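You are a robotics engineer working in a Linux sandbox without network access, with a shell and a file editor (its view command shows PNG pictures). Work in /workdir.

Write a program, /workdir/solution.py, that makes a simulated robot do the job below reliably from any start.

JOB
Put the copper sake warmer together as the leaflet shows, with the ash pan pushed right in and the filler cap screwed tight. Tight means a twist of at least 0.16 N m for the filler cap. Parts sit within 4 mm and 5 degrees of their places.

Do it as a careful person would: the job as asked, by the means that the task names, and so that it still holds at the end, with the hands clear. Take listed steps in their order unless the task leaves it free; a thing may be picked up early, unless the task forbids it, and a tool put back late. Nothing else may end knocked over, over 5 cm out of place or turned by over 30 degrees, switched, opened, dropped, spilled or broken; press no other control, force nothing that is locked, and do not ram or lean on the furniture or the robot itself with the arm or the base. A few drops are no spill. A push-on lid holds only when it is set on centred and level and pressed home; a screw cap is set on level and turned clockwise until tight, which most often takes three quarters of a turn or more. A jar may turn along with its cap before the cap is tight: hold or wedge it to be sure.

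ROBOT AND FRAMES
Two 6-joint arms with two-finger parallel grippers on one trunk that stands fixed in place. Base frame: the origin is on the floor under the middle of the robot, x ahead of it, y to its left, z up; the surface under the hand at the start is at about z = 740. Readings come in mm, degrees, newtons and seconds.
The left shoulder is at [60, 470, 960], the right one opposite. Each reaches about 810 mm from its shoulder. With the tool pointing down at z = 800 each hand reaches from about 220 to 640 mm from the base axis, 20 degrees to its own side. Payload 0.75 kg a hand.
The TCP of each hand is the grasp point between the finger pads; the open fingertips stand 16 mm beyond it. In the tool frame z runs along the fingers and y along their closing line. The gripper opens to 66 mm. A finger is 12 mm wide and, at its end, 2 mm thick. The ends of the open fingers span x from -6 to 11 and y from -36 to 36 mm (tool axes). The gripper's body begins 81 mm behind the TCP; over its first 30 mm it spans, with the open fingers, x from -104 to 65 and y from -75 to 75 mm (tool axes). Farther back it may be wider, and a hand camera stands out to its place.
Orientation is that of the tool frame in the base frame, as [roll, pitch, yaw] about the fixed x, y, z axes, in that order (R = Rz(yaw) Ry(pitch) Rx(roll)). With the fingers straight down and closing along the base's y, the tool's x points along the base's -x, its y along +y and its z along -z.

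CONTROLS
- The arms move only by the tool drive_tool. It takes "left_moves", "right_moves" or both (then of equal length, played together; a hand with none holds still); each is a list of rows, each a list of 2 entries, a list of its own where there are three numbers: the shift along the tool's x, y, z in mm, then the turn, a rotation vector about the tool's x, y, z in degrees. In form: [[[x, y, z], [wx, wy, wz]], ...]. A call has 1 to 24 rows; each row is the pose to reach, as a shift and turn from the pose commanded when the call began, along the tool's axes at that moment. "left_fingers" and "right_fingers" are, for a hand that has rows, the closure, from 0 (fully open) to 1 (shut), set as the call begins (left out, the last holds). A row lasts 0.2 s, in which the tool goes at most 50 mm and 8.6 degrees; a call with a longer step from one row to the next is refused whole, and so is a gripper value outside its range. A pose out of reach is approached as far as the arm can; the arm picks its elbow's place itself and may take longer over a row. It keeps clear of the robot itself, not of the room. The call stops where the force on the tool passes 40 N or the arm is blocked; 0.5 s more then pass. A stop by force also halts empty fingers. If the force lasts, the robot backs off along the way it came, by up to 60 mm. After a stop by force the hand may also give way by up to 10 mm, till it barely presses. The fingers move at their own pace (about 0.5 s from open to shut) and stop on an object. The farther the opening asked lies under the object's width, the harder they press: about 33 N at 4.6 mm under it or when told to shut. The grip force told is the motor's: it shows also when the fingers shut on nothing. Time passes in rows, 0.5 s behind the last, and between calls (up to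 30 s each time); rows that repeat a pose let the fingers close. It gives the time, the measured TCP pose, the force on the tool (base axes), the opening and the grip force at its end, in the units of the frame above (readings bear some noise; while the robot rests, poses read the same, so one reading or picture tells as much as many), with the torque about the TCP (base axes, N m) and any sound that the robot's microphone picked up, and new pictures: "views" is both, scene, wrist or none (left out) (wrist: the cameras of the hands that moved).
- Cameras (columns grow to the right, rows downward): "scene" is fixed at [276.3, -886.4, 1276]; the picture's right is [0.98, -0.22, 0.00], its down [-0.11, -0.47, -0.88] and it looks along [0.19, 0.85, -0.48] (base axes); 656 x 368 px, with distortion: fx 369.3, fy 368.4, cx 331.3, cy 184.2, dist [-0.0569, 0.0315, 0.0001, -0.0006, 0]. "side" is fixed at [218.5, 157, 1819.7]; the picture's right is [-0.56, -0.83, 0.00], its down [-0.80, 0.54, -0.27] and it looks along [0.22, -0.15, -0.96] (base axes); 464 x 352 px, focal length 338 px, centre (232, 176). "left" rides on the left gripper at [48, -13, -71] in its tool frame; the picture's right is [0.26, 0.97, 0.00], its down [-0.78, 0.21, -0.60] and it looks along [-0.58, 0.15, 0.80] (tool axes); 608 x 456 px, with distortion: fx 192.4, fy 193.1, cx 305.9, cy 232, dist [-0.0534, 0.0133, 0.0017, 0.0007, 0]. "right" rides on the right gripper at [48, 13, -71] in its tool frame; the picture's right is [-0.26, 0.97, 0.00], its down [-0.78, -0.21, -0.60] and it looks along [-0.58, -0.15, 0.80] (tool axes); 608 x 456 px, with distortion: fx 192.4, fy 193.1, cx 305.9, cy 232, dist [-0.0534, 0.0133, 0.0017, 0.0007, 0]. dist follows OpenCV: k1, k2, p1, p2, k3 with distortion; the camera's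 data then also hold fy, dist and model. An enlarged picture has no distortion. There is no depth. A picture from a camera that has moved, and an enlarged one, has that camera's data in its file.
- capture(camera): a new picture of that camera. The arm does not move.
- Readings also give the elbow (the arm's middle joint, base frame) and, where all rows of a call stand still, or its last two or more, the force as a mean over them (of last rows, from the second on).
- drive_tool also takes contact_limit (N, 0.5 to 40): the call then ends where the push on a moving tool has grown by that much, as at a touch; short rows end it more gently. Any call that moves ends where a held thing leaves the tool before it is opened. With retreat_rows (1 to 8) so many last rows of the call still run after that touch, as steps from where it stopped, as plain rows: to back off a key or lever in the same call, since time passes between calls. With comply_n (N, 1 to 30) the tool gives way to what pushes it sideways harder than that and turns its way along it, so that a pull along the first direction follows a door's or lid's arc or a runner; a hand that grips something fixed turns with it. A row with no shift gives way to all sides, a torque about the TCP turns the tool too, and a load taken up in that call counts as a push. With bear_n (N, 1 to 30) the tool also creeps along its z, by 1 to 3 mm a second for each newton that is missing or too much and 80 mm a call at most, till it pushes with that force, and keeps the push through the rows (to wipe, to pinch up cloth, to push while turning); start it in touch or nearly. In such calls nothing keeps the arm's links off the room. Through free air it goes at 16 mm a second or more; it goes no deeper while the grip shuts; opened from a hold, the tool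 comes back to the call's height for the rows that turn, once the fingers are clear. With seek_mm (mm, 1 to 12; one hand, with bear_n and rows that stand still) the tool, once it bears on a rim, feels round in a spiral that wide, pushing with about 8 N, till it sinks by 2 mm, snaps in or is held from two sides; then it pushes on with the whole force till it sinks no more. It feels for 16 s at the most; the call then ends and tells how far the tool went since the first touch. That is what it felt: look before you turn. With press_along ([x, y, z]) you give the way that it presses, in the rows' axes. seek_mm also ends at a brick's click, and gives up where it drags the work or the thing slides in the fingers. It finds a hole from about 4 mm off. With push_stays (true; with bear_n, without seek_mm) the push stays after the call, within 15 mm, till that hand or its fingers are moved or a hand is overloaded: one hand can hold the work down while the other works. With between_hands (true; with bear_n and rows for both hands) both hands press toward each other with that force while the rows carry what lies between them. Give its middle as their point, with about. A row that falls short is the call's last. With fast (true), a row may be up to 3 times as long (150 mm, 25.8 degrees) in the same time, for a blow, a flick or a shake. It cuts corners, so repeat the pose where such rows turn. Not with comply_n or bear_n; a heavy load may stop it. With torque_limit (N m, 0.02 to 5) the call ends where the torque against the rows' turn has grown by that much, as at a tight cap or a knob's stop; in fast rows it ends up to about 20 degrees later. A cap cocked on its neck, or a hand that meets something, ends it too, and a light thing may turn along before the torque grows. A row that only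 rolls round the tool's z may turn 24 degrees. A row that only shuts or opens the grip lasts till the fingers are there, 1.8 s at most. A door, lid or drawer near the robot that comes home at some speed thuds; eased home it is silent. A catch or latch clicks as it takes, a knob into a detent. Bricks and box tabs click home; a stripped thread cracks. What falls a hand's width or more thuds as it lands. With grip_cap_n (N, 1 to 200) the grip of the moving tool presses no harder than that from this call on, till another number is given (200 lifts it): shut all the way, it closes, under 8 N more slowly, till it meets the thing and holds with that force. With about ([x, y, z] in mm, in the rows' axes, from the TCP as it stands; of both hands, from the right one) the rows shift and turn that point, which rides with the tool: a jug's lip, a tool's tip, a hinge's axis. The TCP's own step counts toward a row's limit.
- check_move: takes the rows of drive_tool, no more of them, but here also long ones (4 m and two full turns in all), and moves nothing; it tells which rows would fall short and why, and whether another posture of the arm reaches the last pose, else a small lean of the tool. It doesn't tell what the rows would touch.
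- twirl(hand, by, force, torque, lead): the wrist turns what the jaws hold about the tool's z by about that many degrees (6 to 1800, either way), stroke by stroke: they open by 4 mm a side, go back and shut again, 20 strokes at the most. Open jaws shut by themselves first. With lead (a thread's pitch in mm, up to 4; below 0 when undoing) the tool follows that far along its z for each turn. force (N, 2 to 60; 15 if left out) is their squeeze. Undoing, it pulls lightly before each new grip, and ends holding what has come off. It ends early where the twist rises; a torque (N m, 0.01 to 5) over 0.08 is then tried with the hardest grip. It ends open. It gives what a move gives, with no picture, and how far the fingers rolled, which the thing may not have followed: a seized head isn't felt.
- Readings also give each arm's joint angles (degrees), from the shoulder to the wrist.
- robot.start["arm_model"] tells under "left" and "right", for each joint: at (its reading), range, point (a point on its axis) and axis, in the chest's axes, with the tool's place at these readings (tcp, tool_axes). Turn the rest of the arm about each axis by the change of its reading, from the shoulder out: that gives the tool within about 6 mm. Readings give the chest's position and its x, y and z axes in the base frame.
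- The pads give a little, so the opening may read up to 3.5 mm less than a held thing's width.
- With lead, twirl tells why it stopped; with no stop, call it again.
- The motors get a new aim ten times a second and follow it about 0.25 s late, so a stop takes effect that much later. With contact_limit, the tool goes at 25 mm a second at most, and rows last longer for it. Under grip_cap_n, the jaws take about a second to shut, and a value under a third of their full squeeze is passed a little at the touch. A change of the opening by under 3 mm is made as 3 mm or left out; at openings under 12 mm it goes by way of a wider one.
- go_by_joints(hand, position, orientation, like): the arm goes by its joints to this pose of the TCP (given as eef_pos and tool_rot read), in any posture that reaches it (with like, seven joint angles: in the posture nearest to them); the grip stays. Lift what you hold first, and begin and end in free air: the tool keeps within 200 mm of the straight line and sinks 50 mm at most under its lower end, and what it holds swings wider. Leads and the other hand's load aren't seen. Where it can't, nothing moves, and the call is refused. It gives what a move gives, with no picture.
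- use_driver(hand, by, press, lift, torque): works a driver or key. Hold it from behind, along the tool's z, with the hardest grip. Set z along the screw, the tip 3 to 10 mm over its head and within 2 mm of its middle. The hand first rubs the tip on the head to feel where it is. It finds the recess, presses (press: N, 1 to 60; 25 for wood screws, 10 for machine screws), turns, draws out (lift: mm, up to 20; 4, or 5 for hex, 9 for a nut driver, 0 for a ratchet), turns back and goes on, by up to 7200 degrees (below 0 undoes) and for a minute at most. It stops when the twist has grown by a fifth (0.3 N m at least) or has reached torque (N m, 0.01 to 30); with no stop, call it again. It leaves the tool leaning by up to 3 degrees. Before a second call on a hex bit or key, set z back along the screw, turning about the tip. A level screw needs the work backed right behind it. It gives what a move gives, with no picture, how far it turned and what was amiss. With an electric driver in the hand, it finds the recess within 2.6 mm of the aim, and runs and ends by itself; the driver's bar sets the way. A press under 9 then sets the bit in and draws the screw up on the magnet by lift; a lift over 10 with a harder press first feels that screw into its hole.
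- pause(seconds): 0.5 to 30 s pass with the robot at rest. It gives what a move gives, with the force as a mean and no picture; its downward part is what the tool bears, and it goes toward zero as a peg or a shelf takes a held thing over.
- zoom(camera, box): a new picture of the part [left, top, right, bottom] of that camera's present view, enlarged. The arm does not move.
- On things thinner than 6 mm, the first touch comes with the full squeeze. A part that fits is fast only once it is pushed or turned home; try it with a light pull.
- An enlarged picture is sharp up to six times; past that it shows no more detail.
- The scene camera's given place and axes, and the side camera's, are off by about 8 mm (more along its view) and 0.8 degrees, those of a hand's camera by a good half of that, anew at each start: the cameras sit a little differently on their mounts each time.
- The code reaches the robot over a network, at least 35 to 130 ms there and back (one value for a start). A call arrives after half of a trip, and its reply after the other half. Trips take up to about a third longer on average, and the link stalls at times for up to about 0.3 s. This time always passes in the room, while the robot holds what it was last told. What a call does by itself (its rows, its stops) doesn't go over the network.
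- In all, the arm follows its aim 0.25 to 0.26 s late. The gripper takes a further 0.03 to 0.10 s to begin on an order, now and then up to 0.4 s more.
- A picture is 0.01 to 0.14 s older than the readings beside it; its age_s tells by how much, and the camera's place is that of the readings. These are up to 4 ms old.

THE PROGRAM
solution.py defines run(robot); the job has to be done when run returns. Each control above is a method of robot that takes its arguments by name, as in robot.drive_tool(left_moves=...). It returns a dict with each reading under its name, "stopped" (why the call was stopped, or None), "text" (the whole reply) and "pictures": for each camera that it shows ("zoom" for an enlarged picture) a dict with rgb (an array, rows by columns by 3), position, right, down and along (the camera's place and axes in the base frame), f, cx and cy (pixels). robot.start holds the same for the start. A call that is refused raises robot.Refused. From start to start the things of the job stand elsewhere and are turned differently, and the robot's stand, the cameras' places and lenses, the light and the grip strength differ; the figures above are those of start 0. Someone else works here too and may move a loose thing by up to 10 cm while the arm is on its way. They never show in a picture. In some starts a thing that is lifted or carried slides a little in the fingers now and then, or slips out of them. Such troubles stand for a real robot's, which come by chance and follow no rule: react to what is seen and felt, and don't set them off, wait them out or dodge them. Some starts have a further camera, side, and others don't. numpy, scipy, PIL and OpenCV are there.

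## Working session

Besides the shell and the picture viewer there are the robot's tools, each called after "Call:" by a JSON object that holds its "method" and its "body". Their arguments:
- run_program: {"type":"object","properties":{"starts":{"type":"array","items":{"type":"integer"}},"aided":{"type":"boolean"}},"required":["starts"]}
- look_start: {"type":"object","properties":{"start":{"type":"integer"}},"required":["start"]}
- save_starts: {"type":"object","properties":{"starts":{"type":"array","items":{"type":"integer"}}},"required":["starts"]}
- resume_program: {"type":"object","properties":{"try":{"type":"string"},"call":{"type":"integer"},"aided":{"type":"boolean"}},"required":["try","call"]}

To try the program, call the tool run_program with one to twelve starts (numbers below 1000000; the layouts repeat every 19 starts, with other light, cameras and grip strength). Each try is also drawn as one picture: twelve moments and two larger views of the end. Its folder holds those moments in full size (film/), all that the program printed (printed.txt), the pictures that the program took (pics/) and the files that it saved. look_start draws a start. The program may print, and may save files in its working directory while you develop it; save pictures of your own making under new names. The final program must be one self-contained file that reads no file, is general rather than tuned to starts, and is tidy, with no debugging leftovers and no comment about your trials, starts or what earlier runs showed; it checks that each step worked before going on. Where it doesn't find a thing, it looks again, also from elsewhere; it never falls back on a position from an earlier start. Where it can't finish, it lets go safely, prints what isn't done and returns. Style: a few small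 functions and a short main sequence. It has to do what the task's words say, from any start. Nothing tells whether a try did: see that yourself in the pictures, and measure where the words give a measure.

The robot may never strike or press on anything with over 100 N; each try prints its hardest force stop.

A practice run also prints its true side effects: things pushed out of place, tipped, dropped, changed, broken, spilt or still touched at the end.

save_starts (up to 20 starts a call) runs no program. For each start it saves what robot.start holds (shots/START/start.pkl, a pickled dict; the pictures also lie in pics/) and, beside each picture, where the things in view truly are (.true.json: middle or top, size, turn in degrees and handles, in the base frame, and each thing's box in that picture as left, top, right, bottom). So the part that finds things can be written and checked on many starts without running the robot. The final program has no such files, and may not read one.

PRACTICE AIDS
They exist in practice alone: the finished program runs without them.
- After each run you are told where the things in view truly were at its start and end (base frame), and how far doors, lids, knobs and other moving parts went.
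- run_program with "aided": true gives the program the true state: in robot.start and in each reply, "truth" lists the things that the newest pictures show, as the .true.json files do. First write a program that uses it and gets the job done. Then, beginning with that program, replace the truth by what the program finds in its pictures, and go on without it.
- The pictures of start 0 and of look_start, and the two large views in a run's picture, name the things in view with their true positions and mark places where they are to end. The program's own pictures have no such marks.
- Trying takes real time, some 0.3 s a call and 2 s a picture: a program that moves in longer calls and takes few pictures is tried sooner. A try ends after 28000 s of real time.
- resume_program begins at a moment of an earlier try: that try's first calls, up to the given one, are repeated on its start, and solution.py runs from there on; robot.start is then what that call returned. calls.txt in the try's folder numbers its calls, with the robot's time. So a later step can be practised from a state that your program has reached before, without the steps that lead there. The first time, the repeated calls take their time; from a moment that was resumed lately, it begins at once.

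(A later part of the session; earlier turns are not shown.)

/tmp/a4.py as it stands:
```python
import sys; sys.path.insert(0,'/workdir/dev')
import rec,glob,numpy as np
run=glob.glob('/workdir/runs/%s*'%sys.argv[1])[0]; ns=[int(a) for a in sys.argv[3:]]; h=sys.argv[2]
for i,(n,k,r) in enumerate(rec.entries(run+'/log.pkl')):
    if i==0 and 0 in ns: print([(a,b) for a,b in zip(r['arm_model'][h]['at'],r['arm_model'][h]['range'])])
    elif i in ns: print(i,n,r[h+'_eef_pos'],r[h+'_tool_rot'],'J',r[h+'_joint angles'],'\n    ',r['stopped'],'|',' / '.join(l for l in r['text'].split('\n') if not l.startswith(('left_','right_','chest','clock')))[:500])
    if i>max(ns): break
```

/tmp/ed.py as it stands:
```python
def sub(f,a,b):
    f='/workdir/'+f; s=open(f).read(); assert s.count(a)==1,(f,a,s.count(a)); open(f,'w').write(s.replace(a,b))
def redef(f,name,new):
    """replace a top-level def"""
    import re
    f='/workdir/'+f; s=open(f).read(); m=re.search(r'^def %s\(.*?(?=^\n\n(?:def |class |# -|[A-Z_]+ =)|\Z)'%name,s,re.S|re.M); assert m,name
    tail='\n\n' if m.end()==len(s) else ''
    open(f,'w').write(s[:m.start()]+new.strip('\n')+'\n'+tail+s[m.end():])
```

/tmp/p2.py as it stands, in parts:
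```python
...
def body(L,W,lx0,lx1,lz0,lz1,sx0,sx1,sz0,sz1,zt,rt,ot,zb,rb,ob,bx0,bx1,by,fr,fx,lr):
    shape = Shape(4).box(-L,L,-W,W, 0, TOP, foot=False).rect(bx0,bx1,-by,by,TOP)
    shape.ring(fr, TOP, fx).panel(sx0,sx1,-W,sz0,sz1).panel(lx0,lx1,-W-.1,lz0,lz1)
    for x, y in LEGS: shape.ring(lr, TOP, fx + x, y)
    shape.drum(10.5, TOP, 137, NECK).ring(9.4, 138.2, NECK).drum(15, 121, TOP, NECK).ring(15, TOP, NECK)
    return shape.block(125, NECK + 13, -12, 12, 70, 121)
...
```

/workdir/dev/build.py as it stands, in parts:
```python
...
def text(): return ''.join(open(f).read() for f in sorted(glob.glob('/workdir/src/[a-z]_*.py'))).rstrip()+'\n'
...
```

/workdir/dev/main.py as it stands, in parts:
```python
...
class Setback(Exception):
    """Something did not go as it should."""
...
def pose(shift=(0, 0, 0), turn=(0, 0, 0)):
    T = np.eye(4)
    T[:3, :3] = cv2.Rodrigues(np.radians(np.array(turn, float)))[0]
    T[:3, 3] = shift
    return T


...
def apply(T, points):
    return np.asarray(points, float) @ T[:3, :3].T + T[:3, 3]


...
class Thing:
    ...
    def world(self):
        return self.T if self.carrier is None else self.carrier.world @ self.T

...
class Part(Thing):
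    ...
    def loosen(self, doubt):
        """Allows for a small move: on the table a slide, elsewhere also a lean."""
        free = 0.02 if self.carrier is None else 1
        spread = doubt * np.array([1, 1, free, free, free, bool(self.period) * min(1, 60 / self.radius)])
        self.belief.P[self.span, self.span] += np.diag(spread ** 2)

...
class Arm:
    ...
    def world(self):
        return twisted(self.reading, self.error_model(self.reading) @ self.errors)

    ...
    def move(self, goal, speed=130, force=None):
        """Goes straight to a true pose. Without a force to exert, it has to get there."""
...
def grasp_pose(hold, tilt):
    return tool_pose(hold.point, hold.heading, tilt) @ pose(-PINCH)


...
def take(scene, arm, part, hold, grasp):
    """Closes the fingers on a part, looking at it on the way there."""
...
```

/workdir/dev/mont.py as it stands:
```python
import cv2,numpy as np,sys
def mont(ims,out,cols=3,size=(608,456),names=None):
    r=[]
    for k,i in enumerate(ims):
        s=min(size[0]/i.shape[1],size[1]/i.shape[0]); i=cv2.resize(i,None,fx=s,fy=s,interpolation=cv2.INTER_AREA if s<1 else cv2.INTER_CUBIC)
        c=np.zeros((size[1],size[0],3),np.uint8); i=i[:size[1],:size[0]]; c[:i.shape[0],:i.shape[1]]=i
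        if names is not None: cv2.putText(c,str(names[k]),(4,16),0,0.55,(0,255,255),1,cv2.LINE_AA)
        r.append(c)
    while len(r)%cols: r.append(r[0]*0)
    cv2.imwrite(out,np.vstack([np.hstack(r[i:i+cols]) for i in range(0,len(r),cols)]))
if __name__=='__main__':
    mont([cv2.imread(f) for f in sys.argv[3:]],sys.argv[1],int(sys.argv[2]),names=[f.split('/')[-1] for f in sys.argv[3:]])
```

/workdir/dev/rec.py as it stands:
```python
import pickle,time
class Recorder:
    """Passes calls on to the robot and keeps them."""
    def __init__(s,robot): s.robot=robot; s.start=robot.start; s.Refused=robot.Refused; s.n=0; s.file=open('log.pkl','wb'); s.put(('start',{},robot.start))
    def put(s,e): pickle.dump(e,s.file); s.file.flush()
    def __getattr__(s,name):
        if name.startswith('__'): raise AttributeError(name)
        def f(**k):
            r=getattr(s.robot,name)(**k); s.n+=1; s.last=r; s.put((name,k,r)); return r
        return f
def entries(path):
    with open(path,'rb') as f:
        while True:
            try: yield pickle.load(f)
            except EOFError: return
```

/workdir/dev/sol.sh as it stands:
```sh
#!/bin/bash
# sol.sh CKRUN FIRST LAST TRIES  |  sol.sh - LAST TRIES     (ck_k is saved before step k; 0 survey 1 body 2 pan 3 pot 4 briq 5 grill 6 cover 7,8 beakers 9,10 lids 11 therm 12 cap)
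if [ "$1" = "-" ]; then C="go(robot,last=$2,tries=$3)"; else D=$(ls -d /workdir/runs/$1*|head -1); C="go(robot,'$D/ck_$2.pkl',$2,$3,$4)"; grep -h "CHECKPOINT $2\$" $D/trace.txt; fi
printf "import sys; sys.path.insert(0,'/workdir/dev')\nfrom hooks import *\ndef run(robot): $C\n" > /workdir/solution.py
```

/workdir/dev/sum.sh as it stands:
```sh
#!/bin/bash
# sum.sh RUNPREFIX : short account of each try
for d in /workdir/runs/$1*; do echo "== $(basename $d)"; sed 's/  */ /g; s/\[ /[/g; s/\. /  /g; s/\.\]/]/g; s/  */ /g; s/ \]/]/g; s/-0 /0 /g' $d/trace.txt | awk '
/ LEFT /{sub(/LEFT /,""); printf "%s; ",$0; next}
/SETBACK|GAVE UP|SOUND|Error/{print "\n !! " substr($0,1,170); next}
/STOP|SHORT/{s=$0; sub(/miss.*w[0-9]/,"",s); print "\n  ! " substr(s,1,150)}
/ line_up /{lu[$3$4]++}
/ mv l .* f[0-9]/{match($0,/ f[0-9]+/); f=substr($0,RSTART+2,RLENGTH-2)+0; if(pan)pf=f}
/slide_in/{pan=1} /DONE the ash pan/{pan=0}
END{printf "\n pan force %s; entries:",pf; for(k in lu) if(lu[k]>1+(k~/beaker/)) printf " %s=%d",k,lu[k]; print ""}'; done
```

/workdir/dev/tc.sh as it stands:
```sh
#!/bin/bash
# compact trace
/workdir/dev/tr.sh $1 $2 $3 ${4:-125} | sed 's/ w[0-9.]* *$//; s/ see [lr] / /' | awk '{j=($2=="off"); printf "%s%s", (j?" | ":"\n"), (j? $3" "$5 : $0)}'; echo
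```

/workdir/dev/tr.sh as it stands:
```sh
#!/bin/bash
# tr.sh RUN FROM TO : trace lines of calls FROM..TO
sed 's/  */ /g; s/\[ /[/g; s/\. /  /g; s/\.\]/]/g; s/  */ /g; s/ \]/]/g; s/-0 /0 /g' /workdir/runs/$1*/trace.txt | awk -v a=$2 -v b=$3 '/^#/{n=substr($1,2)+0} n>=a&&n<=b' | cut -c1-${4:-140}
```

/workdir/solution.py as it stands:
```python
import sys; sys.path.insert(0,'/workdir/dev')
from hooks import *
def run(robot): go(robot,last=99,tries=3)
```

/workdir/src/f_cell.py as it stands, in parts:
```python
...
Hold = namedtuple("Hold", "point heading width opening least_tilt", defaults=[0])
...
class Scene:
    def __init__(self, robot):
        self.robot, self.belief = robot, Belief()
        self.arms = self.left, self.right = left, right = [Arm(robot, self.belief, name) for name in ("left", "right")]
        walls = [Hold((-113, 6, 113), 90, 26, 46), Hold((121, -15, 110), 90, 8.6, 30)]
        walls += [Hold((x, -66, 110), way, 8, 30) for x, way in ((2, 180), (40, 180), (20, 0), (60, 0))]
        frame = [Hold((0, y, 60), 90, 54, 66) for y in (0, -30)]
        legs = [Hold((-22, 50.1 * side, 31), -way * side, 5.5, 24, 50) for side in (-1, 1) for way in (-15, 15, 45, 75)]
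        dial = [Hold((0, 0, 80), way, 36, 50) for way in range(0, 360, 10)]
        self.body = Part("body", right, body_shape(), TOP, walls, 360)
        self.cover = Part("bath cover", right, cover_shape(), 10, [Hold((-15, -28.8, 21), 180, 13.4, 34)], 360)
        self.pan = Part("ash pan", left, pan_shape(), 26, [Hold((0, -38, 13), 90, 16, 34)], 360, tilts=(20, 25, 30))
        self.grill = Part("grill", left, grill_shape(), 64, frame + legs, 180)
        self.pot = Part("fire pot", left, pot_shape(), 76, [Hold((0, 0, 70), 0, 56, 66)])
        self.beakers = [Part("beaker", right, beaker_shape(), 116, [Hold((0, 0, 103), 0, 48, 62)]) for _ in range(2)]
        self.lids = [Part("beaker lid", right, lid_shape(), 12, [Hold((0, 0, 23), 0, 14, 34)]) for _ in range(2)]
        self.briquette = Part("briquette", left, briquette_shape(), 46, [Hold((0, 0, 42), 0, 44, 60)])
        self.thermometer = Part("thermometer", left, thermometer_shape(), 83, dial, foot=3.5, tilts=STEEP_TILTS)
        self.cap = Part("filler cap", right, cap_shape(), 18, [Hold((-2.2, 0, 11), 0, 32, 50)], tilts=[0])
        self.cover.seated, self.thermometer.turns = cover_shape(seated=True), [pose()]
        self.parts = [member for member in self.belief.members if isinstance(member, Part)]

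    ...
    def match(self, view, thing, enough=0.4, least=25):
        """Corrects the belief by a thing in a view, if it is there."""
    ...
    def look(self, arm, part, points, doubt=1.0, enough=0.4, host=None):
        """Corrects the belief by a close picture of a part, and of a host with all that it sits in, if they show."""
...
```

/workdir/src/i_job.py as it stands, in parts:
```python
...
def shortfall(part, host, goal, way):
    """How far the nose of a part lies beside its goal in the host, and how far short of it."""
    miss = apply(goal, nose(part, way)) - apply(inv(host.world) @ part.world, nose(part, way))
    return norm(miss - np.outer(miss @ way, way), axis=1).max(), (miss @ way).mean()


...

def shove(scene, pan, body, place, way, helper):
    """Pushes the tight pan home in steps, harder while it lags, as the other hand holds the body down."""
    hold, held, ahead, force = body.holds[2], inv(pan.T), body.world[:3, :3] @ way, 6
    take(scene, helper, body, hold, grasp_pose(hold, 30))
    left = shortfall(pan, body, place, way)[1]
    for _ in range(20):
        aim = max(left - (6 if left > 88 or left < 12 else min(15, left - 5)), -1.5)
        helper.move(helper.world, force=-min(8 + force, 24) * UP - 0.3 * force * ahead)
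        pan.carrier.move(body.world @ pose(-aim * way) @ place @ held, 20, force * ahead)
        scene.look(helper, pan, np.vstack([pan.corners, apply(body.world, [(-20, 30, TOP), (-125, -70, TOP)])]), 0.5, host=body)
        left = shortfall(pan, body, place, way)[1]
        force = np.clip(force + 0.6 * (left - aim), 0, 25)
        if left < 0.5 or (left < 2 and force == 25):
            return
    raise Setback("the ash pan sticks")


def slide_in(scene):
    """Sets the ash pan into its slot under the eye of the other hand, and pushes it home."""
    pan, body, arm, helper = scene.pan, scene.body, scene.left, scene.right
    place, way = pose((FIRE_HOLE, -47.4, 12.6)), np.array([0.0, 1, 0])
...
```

```bash
cd /workdir/dev && cat > _e.py <<'E'
from ed import *
sub('src/f_cell.py','''        legs = [Hold((-22, 50.1 * side, 31), -way * side, 5.5, 24, 50) for side in (-1, 1) for way in (-15, 15, 45, 75)]
''','''        legs = [Hold(apply(pose((-22, 50.1 * side, 21), -way * side * UP), (2, 0, 0)), -way * side, 5.5, 24, 55)
                for side in (-1, 1) for way in (-10, 15, 45, 75)]
''')
redef('src/i_job.py','shove','''
def shove(scene, pan, body, place, way, helper):
    """Pushes the tight pan home in steps, harder while it lags, as the other hand holds the body down."""
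    hold, held, ahead, force = body.holds[3], inv(pan.T), body.world[:3, :3] @ way, 6
    grasp = grasp_pose(hold, 35)
    take(scene, helper, body, hold, grasp)
    left = shortfall(pan, body, place, way)[1]
    for _ in range(20):
        aim = max(left - (6 if left > 88 or left < 12 else min(15, left - 5)), -1.5)
        helper.move(body.world @ grasp, force=-min(8 + force, 24) * UP - 0.3 * force * ahead)
        pan.carrier.move(body.world @ pose(-aim * way) @ place @ held, 20, force * ahead)
        view = scene.look(helper, body, np.vstack([pan.corners, apply(body.world, [(-20, 30, TOP), (-125, -70, TOP)])]), 0.5)
        pan.loosen(0.5)
        scene.match(view, pan)
        left = shortfall(pan, body, place, way)[1]
        force = np.clip(force + 0.6 * (left - aim), 0, 25)
        if left < 0.5 or (left < 2 and force == 25):
            return
    raise Setback("the ash pan sticks")
''')
E
python3 _e.py && time python3 d2.py 2>&1 | cut -c1-200; ./tc.sh 042_start13 118 146 170
```

```text
0 (464,11,-107) las5,lgr15,rbe10,rbe15,rfi15,R3 as:9/t20 fi:4/t20 br:3/t15 gr:1/t15* ba:5/t15 be:4/t30 be:2/t20 be:5/t25 be:2/t15 th:7/t35******** fi:6/t0
1 (473,25,-119) las5,rbe10,rfi15,R1 as:9/t20 fi:4/t20 br:3/t15 gr:7/t35* ba:4/t15 be:4/t30 be:2/t20 be:5/t30 be:2/t15 th:6/t25******** fi:5/t0
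2 (465,5,-109) las5,rbe10,rbe10,lbr10,rfi15,R3,lgr55 as:9/t20 fi:4/t20 br:4/t15 ASIDE gr:2/t15* ba:5/t15 be:4/t30 be:2/t20 be:5/t25 be:2/t15 th:7/t35******** fi:6/t0
3 (470,24,-104) las0,lbe15,rbe15,rfi30,L0,R1,rba15,L0,lgr55 as:10/t25 fi:4/t15 br:3/t15 ASIDE gr:2/t15* ba:4/t20 be:4/t35 be:2/t25 be:5/t30 be:2/t15 th:8/t30******* fi:5/t0
4 (477,17,-119) las5,rbe15,rfi10,R3,lgr50 as:9/t20 fi:5/t20 br:4/t20 ASIDE gr:2/t15* ba:5/t15 be:4/t30 be:2/t20 be:5/t30 be:2/t15 th:6/t30******** fi:5/t0
5 (467,16,-115) las5,rbe15,rbe10,rbe10,rfi20,R1 as:9/t20 fi:4/t20 br:3/t20 gr:5/t20* ba:4/t15 be:4/t30 be:2/t20 be:4/t25 be:3/t15 th:7/t30******** fi:5/t0
6 (475,29,-110) las5,rbe10,lbr10,rfi15,R3 as:9/t20 fi:4/t20 br:3/t15 gr:5/t35* ba:5/t20 be:5/t35 be:2/t20 be:5/t30 be:3/t15 th:6/t30******** fi:6/t0
7 (468,7,-120) las5,rbe10,rbe15,rfi30,R1,L0,lgr55 as:9/t25 fi:5/t20 br:4/t20 ASIDE gr:2/t15* ba:4/t15 be:4/t30 be:1/t15 be:4/t20 be:2/t15 th:6/t30******** fi:5/t0
8 (453,7,-117) las15,lgr40,rfi15,R2 as:7/t20 fi:5/t20 br:3/t15 gr:2/t15* ba:4/t15 be:3/t25 be:1/t15 be:3/t20 be:2/t15 th:6/t30******* fi:9/t0
9 (475,32,-108) las5,rbe10,rbe15,rfi20,R3,lgr55 as:8/t20 fi:4/t15 br:3/t15 ASIDE gr:2/t15* ba:5/t20 be:6/t35 be:2/t25 be:5/t30 be:2/t15 th:7/t30******** fi:6/t0
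10 (467,25,-106) rba15,las5,lbe15,rbe15,rfi25,L5,rba10,L0 as:9/t20 fi:4/t15 br:3/t15 gr:4/t15* ba:4/t15 be:6/t40 be:2/t20 be:5/t30 be:2/t15 th:7/t30******** fi:5/t0
11 (462,3,-114) las10,rbe15,rbe15,rfi10,R3,lgr55 as:9/t20 fi:4/t20 br:4/t20 ASIDE gr:1/t15* ba:4/t15 be:4/t30 be:1/t15 be:4/t20 be:2/t15 th:7/t30******** fi:7/t0
12 (481,22,-119) las5,rbe10,rfi10,R1,lgr55 as:9/t20 fi:5/t20 br:4/t20 ASIDE gr:3/t15* ba:5/t20 be:4/t35 be:2/t20 be:5/t30 be:2/t15 th:6/t30******** fi:5/t0
13 (459,27,-104) las5,lbe15,rbe10,rfi35,L5,lgr55 as:9/t20 fi:4/t15 br:3/t15 ASIDE gr:1/t15* ba:5/t15 be:4/t30 be:3/t35 be:5/t25 be:3/t15 th:7/t30******** fi:5/t0
14 (475,28,-111) las5,rbe10,rbe15,rfi15,R3 as:9/t25 fi:4/t20 br:3/t15 gr:8/t40* ba:5/t20 be:5/t30 be:3/t30 be:5/t30 be:2/t15 th:6/t30******** fi:6/t0
15 (465,26,-115) las5,rbe15,rfi10,R3,lgr55 as:9/t25 fi:4/t20 br:3/t15 ASIDE gr:2/t15* ba:5/t15 be:5/t40 be:2/t20 be:5/t25 be:2/t15 th:6/t25******** fi:5/t0
16 (471,2,-116) las5,rbe15,rbe10,rfi15,R1,lgr55 as:9/t25 fi:5/t20 br:3/t20 ASIDE gr:2/t15* ba:4/t15 be:4/t30 be:2/t25 be:4/t20 be:2/t15 th:7/t30******** fi:7/t0
17 (475,28,-111) las5,rbe10,rbe15,rfi15,R3,lgr60 as:9/t20 fi:4/t20 br:3/t15 ASIDE gr:3/t15* ba:5/t20 be:5/t35 be:2/t20 be:5/t30 be:2/t15 th:6/t30******** fi:6/t0
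18 (474,33,-107) las5,rbe10,rbe10,rfi15,R3 as:10/t25 fi:4/t15 br:4/t15 gr:8/t35* ba:5/t20 be:5/t35 be:2/t25 be:5/t30 be:3/t15 th:7/t30******** fi:5/t0

#118 mv l [119 -199 -37] miss [0.8 0.9 -5 0.5 0.8 0.1] F [-8 4 -3]
#119 mv l [118 -200 -32] miss [2.3 -1.9 -1.5 0.9 0 0.3] F [-21 10 -3]
#120 mv l [-2 2 -54] miss [-1.7 2.8 -4 -0.1 0.3 -0.3] F [3 -1 2]
#121 body 0.80 n345 [-2.1 -0.7 0.1 -0.1 0.3 0]
#122 mv l [1 -2 -36] miss [0.3 1.2 -2 0.4 0.4 0.1] F [-14 7 1]
#123 body 0.82 n204 [-0.3 0 0.2 0 0 0.1]
#124 mv l [-2 -1 2] miss [1.5 -0.4 2.3 -0.3 -0.5 -0] F [20 -10 -4]
#125 body 0.84 n202 [-0.2 -0.1 0.1 0 0 0]
#126 mv l [-3 1 -2] miss [-0.1 -1.3 1.1 -0.2 -0.2 0.1] F [14 -7 -4]
#127 body 0.84 n200 [-0.1 0 0.1 0 0 0]
#128 mv l [-6 -24 -26] miss [0 -1.1 1.7 -0.2 -0.6 -0.2] F [-16 10 2]
#129 grip 0 -> 8.1
#130 mv l [-75 -24 -2] miss [29.9 22.4 2.7 0.3 -3.2 -0.3] F [-12 5 -1] w8.7 f10 STOP ped in row 10 (left hand): the arm was blocked; the commanded pose is now the measure
#131 mv l [-106 -49 -3] miss [75.2 41.2 3.3 0.5 -3.4 1.7] F [-11 6 -1] w9.0 f10 STOP ped in row 10 (left hand): the arm was blocked; the commanded pose is now the measure
#132 mv l [0 0 0] miss [0 0 0 0 -0.1 -0] F [-11 6 -2]
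#133 grip 30 -> 29.9
#134 mv l [4 24 35] miss [4.1 3.5 -3.8 0.2 1.3 1.1] F [13 -9 -5]
#135 mv l [0 0 86] miss [0.4 0 1.2 -0.1 -0.1 0.2] F [1 -2 -6]
#136 mv l [1 26 39] miss [0.8 -0.2 0.1 0 -0.1 -0.3] F [-12 14 -6]
#137 body 0.77 n605 [-0.1 5.3 0.1 0 0 -3.2]
#137 take left body tilt25 hd0
#138 grip 30 -> 29.9
#139 mv l [-2 -20 -20] miss [-0.1 -0.1 -0.8 0.3 0.4 0.3] F [-14 12 -6]
#140 mv l [-2 -20 -19] miss [-0.2 -0.7 -1.1 -0.1 -0.2 0] F [-17 13 -5]
#141 mv l [0 1 -49] miss [0.6 -0.8 1.1 0.2 0.1 -0.3] F [2 -2 5]
#142 body 0.41/0.45/0.44 n344 NO
#142 SETBACK the body is not where it was
#142 recover
#143 mv l [0 0 0] miss [-1.4 0 -0.4 0.1 0 0.1] F [3 -2 3]
#144 grip 50 -> 49.9
#145 mv l [5 14 42] miss [-1.6 1.3 -3.4 0.1 0.3 0.2] F [0 -1 -6]
real	2m31.950s
user	2m27.524s
sys	0m0.179s
```

```bash
cd /workdir && python3 /tmp/a4.py 042_start13 left 130 131 2>&1 | cut -c1-700; python3 dev/mont.py /tmp/m.jpg 2 runs/042_start13/ov/{127,137,142}.jpg $(ls runs/042_start13/ov/1[45]*.jpg | sed -n 2p); dev/tc.sh 042_start13 146 175 130; ls runs/042_start13/film | head -20
```

```text
130 drive_tool [484.3, 42.6, 860.9] [175.4, 43.3, 72.6] J [33.0, 46.9, 0.0, 65.7, 48.2, 58.7, -95.6] 
     stopped in row 10 (left hand): the arm was blocked; the commanded pose is now the measured one | left joints allow a turn about the tool's z of: [80.0, -270.0] / stops so far: 1 / stopped in row 10 (left hand): the arm was blocked; the commanded pose is now the measured one
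131 drive_tool [453.2, 34.5, 861.5] [175.2, 43.0, 71.8] J [35.7, 42.8, 0.0, 73.5, 49.7, 54.7, -97.4] 
     stopped in row 10 (left hand): the arm was blocked; the commanded pose is now the measured one | left joints allow a turn about the tool's z of: [80.0, -270.0] / stops so far: 2 / stopped in row 10 (left hand): the arm was blocked; the commanded pose is now the measured one

#152 body 0.84 n457 [0 0 0.1 0 -0.1 -0.1]
#152 draw_near
#153 mv l [-153 394 50] miss [-2.6 -0.3 3.1 -1.2 -0.5 0.1] F [8 0 2]
#153 take right body tilt20 hd-180
#154 grip 30 -> 30.1
#155 mv r [74 226 -35] miss [2.4 1.2 -2.3 -0.7 0.4 -0.1] F [-7 -6 -2]
#156 mv r [72 225 -33] miss [0.7 -2.6 -6.5 -0.8 0.3 0.1] F [-8 -9 -1]
#157 mv r [-1 3 -43] miss [0.9 0 0 -0.1 0.2 -0.1] F [1 2 4]
#158 body 0.75 n485 [0.7 0 -0.2 -0.1 -0.2 0.1]
#159 mv r [0 0 -39] miss [-0.9 0.1 0.2 0 -0.4 -0.2] F [1 0 5]
#160 body 0.86 n206 [0.2 -0.1 -0.1 -0.1 -0.1 -0.1]
#161 mv r [4 10 -29] miss [0.6 1.4 -0.1 -0.2 -0.1 0.4] F [-10 -11 1]
#162 mv r [-1 -1 0] miss [-0.8 0 -2 0.2 0.6 -0.1] F [14 16 -2]
#163 grip 0 -> 8.1
#164 mv r [-27 0 1] miss [2.6 -1.3 -1 -0.3 0 -1.2] F [22 13 -7] w8.1 f10 
#165 mv r [-30 1 1] miss [6.2 -2.3 -0.4 -0.4 0.1 -1.6] F [21 12 -6] w8.1 f10 
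#166 mv r [0 0 0] miss [-0.6 0.5 0.1 0 -0.1 -0.1] F [4 6 -1]
#167 grip 30 -> 29.9
#168 mv r [-4 -11 43] miss [1 -0.5 2.5 0.2 -0.2 0.2] F [9 10 -3]
#169 mv r [0 0 73] miss [-0.4 -1.3 -0.2 0 0 -0.2] F [2 2 -6]
#170 mv r [2 35 40] miss [2 0.5 -1.2 -0.2 -0.1 0.2] F [-2 -5 -0]
#171 body 0.83 n640 [0.7 1 -0.3 0 0 -1.7]
#171 draw_near
#171 DONE the body
#171 CHECKPOINT 2
#171 slide_in
#172 mv r [-50 -241 16] miss [-3.1 1.1 -0.4 0.6 -0.2 0] F [8 8 1]
#173 mv r [-47 -242 16] miss [-0.8 -1.2 0.2 0.9 0 -0.1] F [8 1 2]
#173 take left ash pan tilt20 hd90
#174 grip 34 -> 33.8
#175 mv l [62 25 -73] miss [-1.6 0.9 -3.9 0.2 0.7 -0.5] F [1 0 6]
00_0s.png
01_37s.png
02_90s.png
03_129s.png
04_183s.png
05_258s.png
06_321s.png
07_444s.png
08_611s.png
09_754s.png
10_884s.png
11_1025s.png
```

View /tmp/m.jpg

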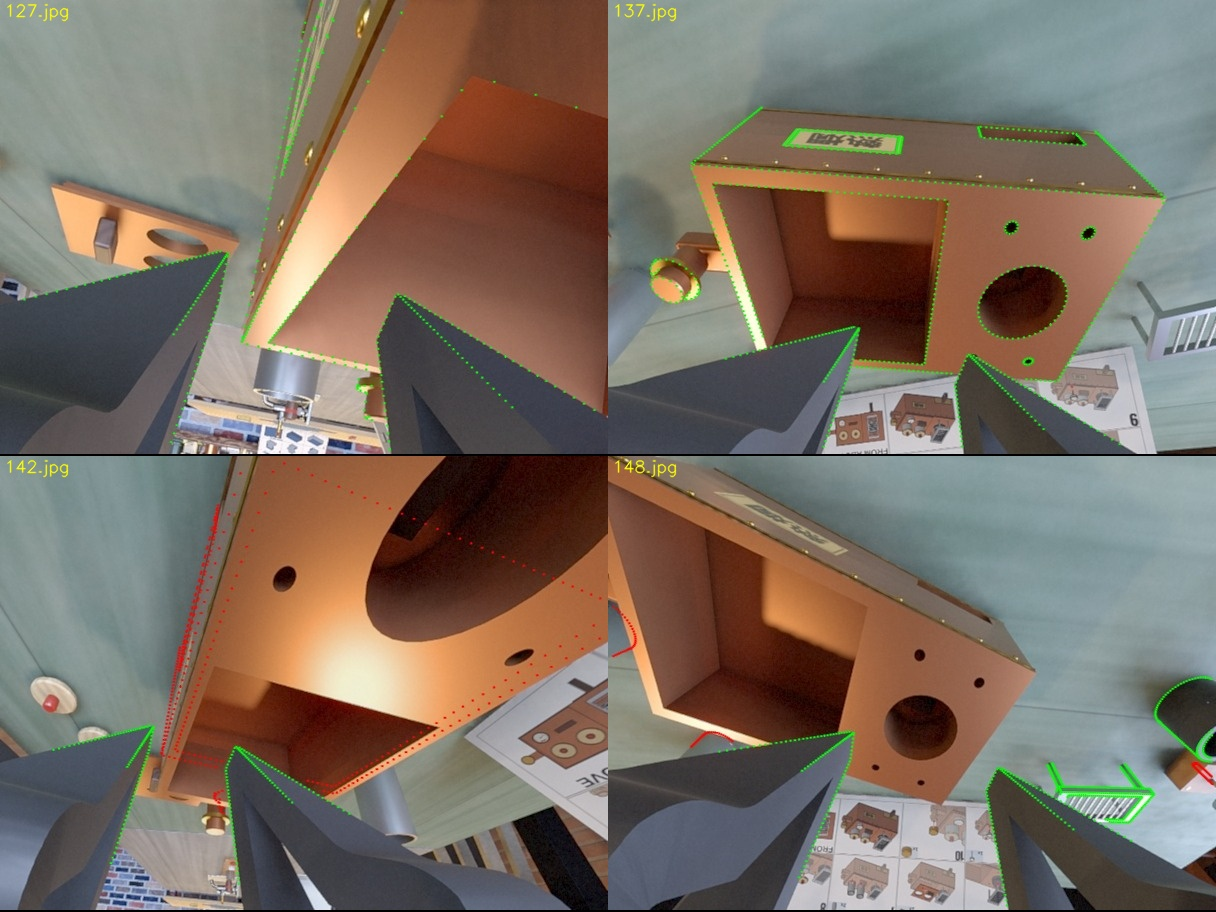

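```bash
cd /workdir/dev && cat > final.sh <<'E'
#!/bin/bash
cd /workdir/dev && python3 -c "import build; open('/workdir/solution.py','w').write(build.text())" && python3 -m py_compile /workdir/solution.py && wc -l /workdir/solution.py
E
chmod +x final.sh && ./final.sh
```

```text
1384 /workdir/solution.py
```

Call:
{"method": "run_program", "body": {"starts": [14]}}

```text
start 14: the program ran to its end; ended at 854 s after 535 calls; force stops 0; side effects: none; picture: runs/043_start14/film.png
truly, at the start (base frame, mm): copper warmer body middle [628.0, -80.0, 809.0], turned -77.0 degrees; ash pan middle [478.0, 185.0, 755.0], turned -71.0 degrees; iron fire pot middle [554.0, 313.0, 778.0], turned -72.0 degrees; charcoal briquette middle [327.0, 233.0, 763.0], turned -59.0 degrees; snack grill middle [690.0, 204.0, 772.0], turned 18.0 degrees; bath cover middle [423.0, -345.0, 757.0], turned -89.0 degrees; tin beaker middle [554.0, -303.0, 798.0], turned -82.0 degrees; beaker lid middle [377.0, -33.0, 754.0], turned -75.0 degrees; tin beaker middle [699.0, -417.0, 798.0], turned -123.0 degrees; beaker lid middle [397.0, -132.0, 754.0], turned -68.0 degrees; sake thermometer middle [629.0, 354.0, 786.0], turned -90.0 degrees; filler cap middle [450.0, -5.0, 749.0], turned -107.0 degrees
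truly, at the end (base frame, mm): copper warmer body middle [465.0, -25.0, 809.0], turned -122.0 degrees; ash pan middle [480.0, 83.0, 768.0], turned -122.0 degrees; iron fire pot middle [518.0, 58.0, 844.0], turned -103.0 degrees; charcoal briquette middle [519.0, 58.0, 875.0], turned -61.0 degrees; snack grill middle [518.0, 59.0, 882.0], turned 58.0 degrees; bath cover middle [453.0, -46.0, 876.0], turned -122.0 degrees; tin beaker middle [491.0, -31.0, 842.0], turned -57.0 degrees; beaker lid middle [491.0, -32.0, 907.0], turned -142.0 degrees; tin beaker middle [456.0, -87.0, 842.0], turned -84.0 degrees; beaker lid middle [456.0, -87.0, 907.0], turned -86.0 degrees; sake thermometer middle [402.0, -58.0, 841.0], turned -121.0 degrees; filler cap middle [392.0, -142.0, 876.0], turned -41.0 degrees
```

```bash
cd /workdir/dev && cp /workdir/solution.py /workdir/dev/fallback_043.py && ./sol.sh - 99 5; du -sh /workdir/runs; df -h /workdir | tail -1
```

```text
3.2G	/workdir/runs
/dev/vda        252G  5.1G   77G   7% /
```

Call:
{"method": "run_program", "body": {"starts": [15,16,17,18,19,20]}}

```text
start 15: the program ran to its end; ended at 600 s after 348 calls; force stops 1, the hardest at 40 N; side effects: none; picture: runs/044_start15/film.png
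truly, at the start (base frame, mm): copper warmer body middle [580.0, -49.0, 809.0], turned -97.0 degrees; ash pan middle [397.0, 162.0, 755.0], turned -85.0 degrees; iron fire pot middle [545.0, 327.0, 778.0], turned -95.0 degrees; charcoal briquette middle [397.0, 257.0, 763.0], turned -96.0 degrees; snack grill middle [684.0, 188.0, 772.0], turned 5.0 degrees; bath cover middle [470.0, -399.0, 757.0], turned -52.0 degrees; tin beaker middle [716.0, -278.0, 798.0], turned -123.0 degrees; beaker lid middle [405.0, -149.0, 754.0], turned -116.0 degrees; tin beaker middle [647.0, -396.0, 798.0], turned -113.0 degrees; beaker lid middle [482.0, -255.0, 754.0], turned -78.0 degrees; sake thermometer middle [629.0, 354.0, 786.0], turned -90.0 degrees; filler cap middle [400.0, -59.0, 749.0], turned -87.0 degrees
truly, at the end (base frame, mm): copper warmer body middle [437.0, 27.0, 809.0], turned -129.0 degrees; ash pan middle [424.0, 164.0, 768.0], turned -128.0 degrees; iron fire pot middle [545.0, 327.0, 778.0], turned -95.0 degrees; charcoal briquette middle [397.0, 257.0, 763.0], turned -96.0 degrees; snack grill middle [684.0, 188.0, 772.0], turned 5.0 degrees; bath cover middle [470.0, -399.0, 757.0], turned -52.0 degrees; tin beaker middle [716.0, -278.0, 798.0], turned -123.0 degrees; beaker lid middle [386.0, -235.0, 754.0], turned -146.0 degrees; tin beaker middle [647.0, -396.0, 798.0], turned -113.0 degrees; beaker lid middle [482.0, -255.0, 754.0], turned -78.0 degrees; sake thermometer middle [629.0, 354.0, 786.0], turned -90.0 degrees; filler cap middle [288.0, -174.0, 749.0], turned -27.0 degrees
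#193 the body is not where it was
#234 the body is not where it was
#240 the right arm does not get through
#274 the body is not where it was
GAVE UP the ash pan #347 the ash pan is out of reach

start 16: the program ran to its end; ended at 605 s after 404 calls; force stops 0; side effects: none; picture: runs/044_start16/film.png
truly, at the start (base frame, mm): copper warmer body middle [602.0, -95.0, 809.0], turned -71.0 degrees; ash pan middle [486.0, 143.0, 755.0], turned -83.0 degrees; iron fire pot middle [528.0, 336.0, 778.0], turned -104.0 degrees; charcoal briquette middle [527.0, 258.0, 763.0], turned -89.0 degrees; snack grill middle [649.0, 168.0, 772.0], turned -7.0 degrees; bath cover middle [463.0, -401.0, 757.0], turned -79.0 degrees; tin beaker middle [618.0, -319.0, 798.0], turned -87.0 degrees; beaker lid middle [420.0, -146.0, 754.0], turned -75.0 degrees; tin beaker middle [675.0, -391.0, 798.0], turned -82.0 degrees; beaker lid middle [319.0, -110.0, 754.0], turned -98.0 degrees; sake thermometer middle [629.0, 354.0, 786.0], turned -90.0 degrees; filler cap middle [410.0, 7.0, 749.0], turned -79.0 degrees
truly, at the end (base frame, mm): copper warmer body middle [462.0, -18.0, 809.0], turned -119.0 degrees; ash pan middle [471.0, 91.0, 768.0], turned -119.0 degrees; iron fire pot middle [510.0, 70.0, 844.0], turned -132.0 degrees; charcoal briquette middle [511.0, 69.0, 875.0], turned -103.0 degrees; snack grill middle [650.0, 167.0, 772.0], turned -7.0 degrees; bath cover middle [463.0, -401.0, 757.0], turned -79.0 degrees; tin beaker middle [618.0, -319.0, 798.0], turned -87.0 degrees; beaker lid middle [377.0, -221.0, 754.0], turned -75.0 degrees; tin beaker middle [675.0, -391.0, 798.0], turned -82.0 degrees; beaker lid middle [278.0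, -122.0, 754.0], turned -99.0 degrees; sake thermometer middle [629.0, 354.0, 786.0], turned -90.0 degrees; filler cap middle [298.0, -198.0, 749.0], turned -94.0 degrees
#182 the ash pan is not where it was
#369 the left arm does not get through
#375 the left arm does not get through
#381 the left arm does not get through
#387 the left arm does not get through
GAVE UP the grill #393 the left arm does not get through

start 17: the program ran to its end; ended at 570 s after 374 calls; force stops 3, the hardest at 40 N; side effects: none; picture: runs/044_start17/film.png
truly, at the start (base frame, mm): copper warmer body middle [613.0, -89.0, 809.0], turned -78.0 degrees; ash pan middle [426.0, 189.0, 755.0], turned -98.0 degrees; iron fire pot middle [526.0, 333.0, 778.0], turned -80.0 degrees; charcoal briquette middle [414.0, 282.0, 763.0], turned -73.0 degrees; snack grill middle [639.0, 253.0, 772.0], turned -14.0 degrees; bath cover middle [441.0, -354.0, 757.0], turned -98.0 degrees; tin beaker middle [682.0, -325.0, 798.0], turned -71.0 degrees; beaker lid middle [357.0, -17.0, 754.0], turned -75.0 degrees; tin beaker middle [571.0, -438.0, 798.0], turned -58.0 degrees; beaker lid middle [391.0, -111.0, 754.0], turned -81.0 degrees; sake thermometer middle [629.0, 354.0, 786.0], turned -90.0 degrees; filler cap middle [446.0, -31.0, 749.0], turned -109.0 degrees
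truly, at the end (base frame, mm): copper warmer body middle [461.0, -19.0, 809.0], turned -127.0 degrees; ash pan middle [485.0, 88.0, 768.0], turned -126.0 degrees; iron fire pot middle [521.0, 61.0, 844.0], turned -102.0 degrees; charcoal briquette middle [521.0, 61.0, 875.0], turned -80.0 degrees; snack grill middle [639.0, 253.0, 772.0], turned -14.0 degrees; bath cover middle [441.0, -354.0, 757.0], turned -98.0 degrees; tin beaker middle [682.0, -325.0, 798.0], turned -71.0 degrees; beaker lid middle [283.0, -120.0, 754.0], turned -75.0 degrees; tin beaker middle [571.0, -438.0, 798.0], turned -58.0 degrees; beaker lid middle [383.0, -216.0, 754.0], turned -96.0 degrees; sake thermometer middle [631.0, 354.0, 786.0], turned -40.0 degrees; filler cap middle [468.0, -233.0, 749.0], turned -124.0 degrees
#341 the left arm does not get through
#347 the left arm does not get through
#356 the left arm does not get through
#362 the left arm does not get through
GAVE UP the grill #371 the left arm does not get through

start 18: the program ran to its end; ended at 417 s after 256 calls; force stops 6, the hardest at 40 N; side effects: kd drawer is still touched; picture: runs/044_start18/film.png
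truly, at the start (base frame, mm): copper warmer body middle [592.0, -54.0, 809.0], turned -82.0 degrees; ash pan middle [387.0, 102.0, 755.0], turned -96.0 degrees; iron fire pot middle [516.0, 306.0, 778.0], turned -101.0 degrees; charcoal briquette middle [543.0, 194.0, 763.0], turned -109.0 degrees; snack grill middle [653.0, 243.0, 772.0], turned 4.0 degrees; bath cover middle [491.0, -398.0, 757.0], turned -91.0 degrees; tin beaker middle [635.0, -288.0, 798.0], turned -121.0 degrees; beaker lid middle [401.0, -77.0, 754.0], turned -60.0 degrees; tin beaker middle [632.0, -374.0, 798.0], turned -61.0 degrees; beaker lid middle [339.0, -176.0, 754.0], turned -83.0 degrees; sake thermometer middle [629.0, 354.0, 786.0], turned -90.0 degrees; filler cap middle [413.0, 11.0, 749.0], turned -105.0 degrees
truly, at the end (base frame, mm): copper warmer body middle [448.0, -73.0, 809.0], turned -139.0 degrees; ash pan middle [490.0, 30.0, 768.0], turned -140.0 degrees; iron fire pot middle [516.0, 306.0, 778.0], turned -101.0 degrees; charcoal briquette middle [543.0, 194.0, 763.0], turned -109.0 degrees; snack grill middle [653.0, 243.0, 772.0], turned 4.0 degrees; bath cover middle [491.0, -398.0, 757.0], turned -91.0 degrees; tin beaker middle [635.0, -288.0, 798.0], turned -121.0 degrees; beaker lid middle [281.0, -118.0, 754.0], turned -44.0 degrees; tin beaker middle [632.0, -374.0, 798.0], turned -61.0 degrees; beaker lid middle [322.0, -197.0, 754.0], turned -82.0 degrees; sake thermometer middle [629.0, 354.0, 786.0], turned -90.0 degrees; filler cap middle [424.0, -216.0, 749.0], turned -136.0 degrees; sake warmer leaflet middle [815.0, -133.0, 873.0], turned -94.0 degrees
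#196 the body is not where it was
#247 the right arm does not get through
#252 the left arm does not get through
#253 the left arm does not get through
GAVE UP the ash pan #254 the left arm does not get through
#255 the left arm does not get through

start 19: the program ran to its end; ended at 796 s after 552 calls; force stops 0; side effects: none; picture: runs/044_start19/film.png
truly, at the start (base frame, mm): copper warmer body middle [568.0, -74.0, 809.0], turned -84.0 degrees; ash pan middle [412.0, 155.0, 755.0], turned -95.0 degrees; iron fire pot middle [546.0, 289.0, 778.0], turned -104.0 degrees; charcoal briquette middle [412.0, 253.0, 763.0], turned -69.0 degrees; snack grill middle [594.0, 175.0, 772.0], turned 5.0 degrees; bath cover middle [380.0, -369.0, 757.0], turned -106.0 degrees; tin beaker middle [607.0, -323.0, 798.0], turned -64.0 degrees; beaker lid middle [387.0, -62.0, 754.0], turned -103.0 degrees; tin beaker middle [611.0, -430.0, 798.0], turned -95.0 degrees; beaker lid middle [411.0, -153.0, 754.0], turned -59.0 degrees; sake thermometer middle [629.0, 354.0, 786.0], turned -90.0 degrees; filler cap middle [433.0, 33.0, 749.0], turned -89.0 degrees
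truly, at the end (base frame, mm): copper warmer body middle [457.0, -35.0, 809.0], turned -118.0 degrees; ash pan middle [463.0, 74.0, 768.0], turned -117.0 degrees; iron fire pot middle [502.0, 54.0, 844.0], turned -131.0 degrees; charcoal briquette middle [502.0, 54.0, 875.0], turned -81.0 degrees; snack grill middle [503.0, 53.0, 882.0], turned 62.0 degrees; bath cover middle [444.0, -61.0, 880.0], turned -118.0 degrees; tin beaker middle [450.0, -103.0, 842.0], turned -29.0 degrees; beaker lid middle [284.0, -117.0, 754.0], turned -88.0 degrees; tin beaker middle [481.0, -43.0, 842.0], turned -50.0 degrees; beaker lid middle [382.0, -221.0, 754.0], turned -74.0 degrees; sake thermometer middle [629.0, 354.0, 786.0], turned -90.0 degrees; filler cap middle [322.0, -180.0, 749.0], turned -74.0 degrees
#160 the ash pan is not where it was
#427 the beaker does not sit in its place
#460 the beaker does not sit in its place
#493 the beaker does not sit in its place
#521 the beaker does not sit in its place
GAVE UP a beaker #550 the beaker does not sit in its place

start 20: the program ran to its end; ended at 916 s after 632 calls; force stops 0; side effects: none; picture: runs/044_start20/film.png
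truly, at the start (base frame, mm): copper warmer body middle [631.0, -73.0, 809.0], turned -67.0 degrees; ash pan middle [512.0, 196.0, 755.0], turned -87.0 degrees; iron fire pot middle [527.0, 335.0, 778.0], turned -92.0 degrees; charcoal briquette middle [417.0, 305.0, 763.0], turned -114.0 degrees; snack grill middle [697.0, 223.0, 772.0], turned 25.0 degrees; bath cover middle [433.0, -392.0, 757.0], turned -110.0 degrees; tin beaker middle [618.0, -300.0, 798.0], turned -73.0 degrees; beaker lid middle [346.0, -24.0, 754.0], turned -118.0 degrees; tin beaker middle [629.0, -419.0, 798.0], turned -114.0 degrees; beaker lid middle [356.0, -192.0, 754.0], turned -91.0 degrees; sake thermometer middle [629.0, 354.0, 786.0], turned -90.0 degrees; filler cap middle [427.0, 29.0, 749.0], turned -97.0 degrees
truly, at the end (base frame, mm): copper warmer body middle [461.0, -34.0, 809.0], turned -120.0 degrees; ash pan middle [471.0, 74.0, 768.0], turned -120.0 degrees; iron fire pot middle [509.0, 52.0, 844.0], turned -122.0 degrees; charcoal briquette middle [511.0, 51.0, 875.0], turned -128.0 degrees; snack grill middle [511.0, 52.0, 882.0], turned 60.0 degrees; bath cover middle [448.0, -55.0, 876.0], turned -120.0 degrees; tin beaker middle [485.0, -37.0, 842.0], turned -44.0 degrees; beaker lid middle [484.0, -37.0, 907.0], turned -148.0 degrees; tin beaker middle [452.0, -94.0, 842.0], turned -64.0 degrees; beaker lid middle [452.0, -95.0, 907.0], turned -90.0 degrees; sake thermometer middle [399.0, -68.0, 841.0], turned -122.0 degrees; filler cap middle [392.0, -153.0, 876.0], turned -55.0 degrees
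#136 the ash pan is not where it was
#496 the beaker lid does not sit in its place
```

```bash
cd /workdir; dev/sum.sh 044 | cut -c1-420
```

```text
== 044_start15

 !! #193 SETBACK the body is not where it was

  ! #227 mv l [6 -11 3] 5.6 f12 STOP at 40 N (the readings are from after the stop); the commanded pose is now the measured one 

 !! #234 SETBACK the body is not where it was

 !! #240 SETBACK the right arm does not get through

  ! #273 mv l [20 -38 -35] 6.0 SHORT joint 2 at its end 

 !! #274 SETBACK the body is not where it was

 !! #347 GAVE UP the ash pan the ash pan is out of reach

 pan force 10; entries:
== 044_start16

  ! #182 mv l [0 0 60] .0 STOP ow 6 (left hand): the held thing left the tool; the commanded pose is now the measured one 

 !! #182 SETBACK the ash pan is not where it was
#264 ash pan [0.1 0.1 -0.4 -0.5 -0.3 -0]; #317 fire pot [0.6 0.1 0.5 0 0.6 -0]; #352 briquette [0 0.3 0.3 0.1 -0.1 -0]; 
  ! #369 mv l [-64 52 -2] .5 SHORT the arm can't take that pose from this posture

 !! #369 SETBACK the left arm does not get through

  ! #375 mv l [44 -38 -15] .9 SHORT joint 2, 5 at its end 

 !! #375 SETBACK the left arm does not get through

  ! #381 mv l [39 -39 -16] .2 SHORT joint 2, 5 at its end 

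 !! #381 SETBACK the left arm does not get through

  ! #387 mv l [37 -35 -18] .9 SHORT joint 2 at its end 

 !! #387 SETBACK the left arm does not get through

  ! #393 mv l [34 -32 -18] .9 SHORT joint 2 at its end 

 !! #393 GAVE UP the grill the left arm does not get through

 pan force 5; entries: grillbody=4 firepot=4
== 044_start17
#241 ash pan [-0.9 0 1.2 0.1 0.4 -0.1]; #288 fire pot [0.5 0 0.5 -0.2 0.4 -0]; #335 briquette [-0.1 -0.2 0.4 0.5 -0.2 0]; 
  ! #341 mv l [-4 7 -53] 3.5 STOP at 40 N (the readings are from after the stop); the commanded pose is now the measured one 

 !! #341 SETBACK the left arm does not get through

 !! #347 SETBACK the left arm does not get through

  ! #356 mv l [-9 6 -53] 3.5 STOP at 40 N (the readings are from after the stop); the commanded pose is now the measured one 

 !! #356 SETBACK the left arm does not get through

 !! #362 SETBACK the left arm does not get through

  ! #371 mv l [-10 7 -53] 3.5 STOP at 40 N (the readings are from after the stop); the commanded pose is now the measured one 

 !! #371 GAVE UP the grill the left arm does not get through

 pan force 10; entries: briquettefire=2 firepot=2
== 044_start18

 !! #196 SETBACK the body is not where it was

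  ! #242 mv l [2 -2 0] 5.4 f16 STOP at 40 N (the readings are from after the stop); the commanded pose is now the measured one 

 !! #247 SETBACK the right arm does not get through

  ! #252 mv l [0 0 145] 5.4 STOP at 40 N (the readings are from after the stop); the commanded pose is now the measured one 

 !! #252 SETBACK the left arm does not get through

  ! #253 mv l [0 0 144] 5.4 STOP at 40 N (the readings are from after the stop); the commanded pose is now the measured one 

 !! #253 SETBACK the left arm does not get through

  ! #254 mv l [0 0 144] 5.6 STOP at 40 N (the readings are from after the stop); the commanded pose is now the measured one 

 !! #254 GAVE UP the ash pan the left arm does not get through

  ! #255 mv l [0 0 143] 5.6 STOP at 40 N (the readings are from after the stop); the commanded pose is now the measured one 

 !! #255 SETBACK the left arm does not get through

  ! #256 mv l [0 0 143] 5.8 STOP at 40 N (the readings are from after the stop); the commanded pose is now the measured one 

 pan force 16; entries:
== 044_start19

 !! #160 SETBACK the ash pan is not where it was
#245 ash pan [-0.5 -0.1 -0.6 0.2 -0.5 -0.1]; #276 fire pot [-0.2 -0.7 0.3 0.1 0.1 -0]; #302 briquette [-0.1 0.1 0.2 0.4 0.1 -0]; #337 grill [0.2 0.1 0.8 0.3 -0.3 -0.1]; #370 bath cover [0.5 0.4 2.7 0.2 -2.5 0]; #400 beaker [0.2 -0.9 -1.1 0.1 -0.5 -0]; #427 beaker [-0.7 0.7 -3.7 0.8 -0.5 0]; 
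 !! #427 SETBACK the beaker does not sit in its place
#460 beaker [-0.8 0.2 -4.3 0.8 -0.5 -0]; 
 !! #460 SETBACK the beaker does not sit in its place
#493 beaker [-0.6 0.2 -4.4 1.1 -0.3 0]; 
 !! #493 SETBACK the beaker does not sit in its place
#521 beaker [-0.8 0 -4.2 1.1 -0.2 0]; 
 !! #521 SETBACK the beaker does not sit in its place
#550 beaker [-0.7 0.2 -4.3 1 -0.4 -0]; 
 !! #550 GAVE UP a beaker the beaker does not sit in its place

 pan force 10; entries: beakerbath=6 grillbody=2
== 044_start20

  ! #136 mv l [0 0 60] .0 STOP ow 7 (left hand): the held thing left the tool; the commanded pose is now the measured one 

 !! #136 SETBACK the ash pan is not where it was
#245 ash pan [-0.1 0 0.1 0.3 0 0.1]; #274 fire pot [0.4 -0.6 0.4 -0.1 0.2 -0]; #302 briquette [0.5 -0.2 0.6 0.2 0.5 0]; #333 grill [0.5 0 0.4 0.2 -0.3 0]; #382 bath cover [-0.1 0.8 0 -0.2 -0.4 -0.1]; #411 beaker [0.4 0.3 -0.3 -0.4 -0.3 0]; #440 beaker [0.2 -0.3 1.5 -0.3 -0.1 -0]; #471 beaker lid [-0.3 0.4 -0.7 0.7 -0.2 0]; #496 beaker lid [-0.1 -1.5 3.5 0.9 -0.6 0]; 
 !! #496 SETBACK the beaker lid does not sit in its place
#523 beaker lid [0 -0.1 0.3 0.7 -0.2 0]; #561 thermometer [0.5 0 0.5 -0.1 0.1 0]; #630 filler cap [-0.4 0.4 0.4 0.1 0.1 -0]; 
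 pan force 6; entries: bathcover=3 beakerlid=3
```

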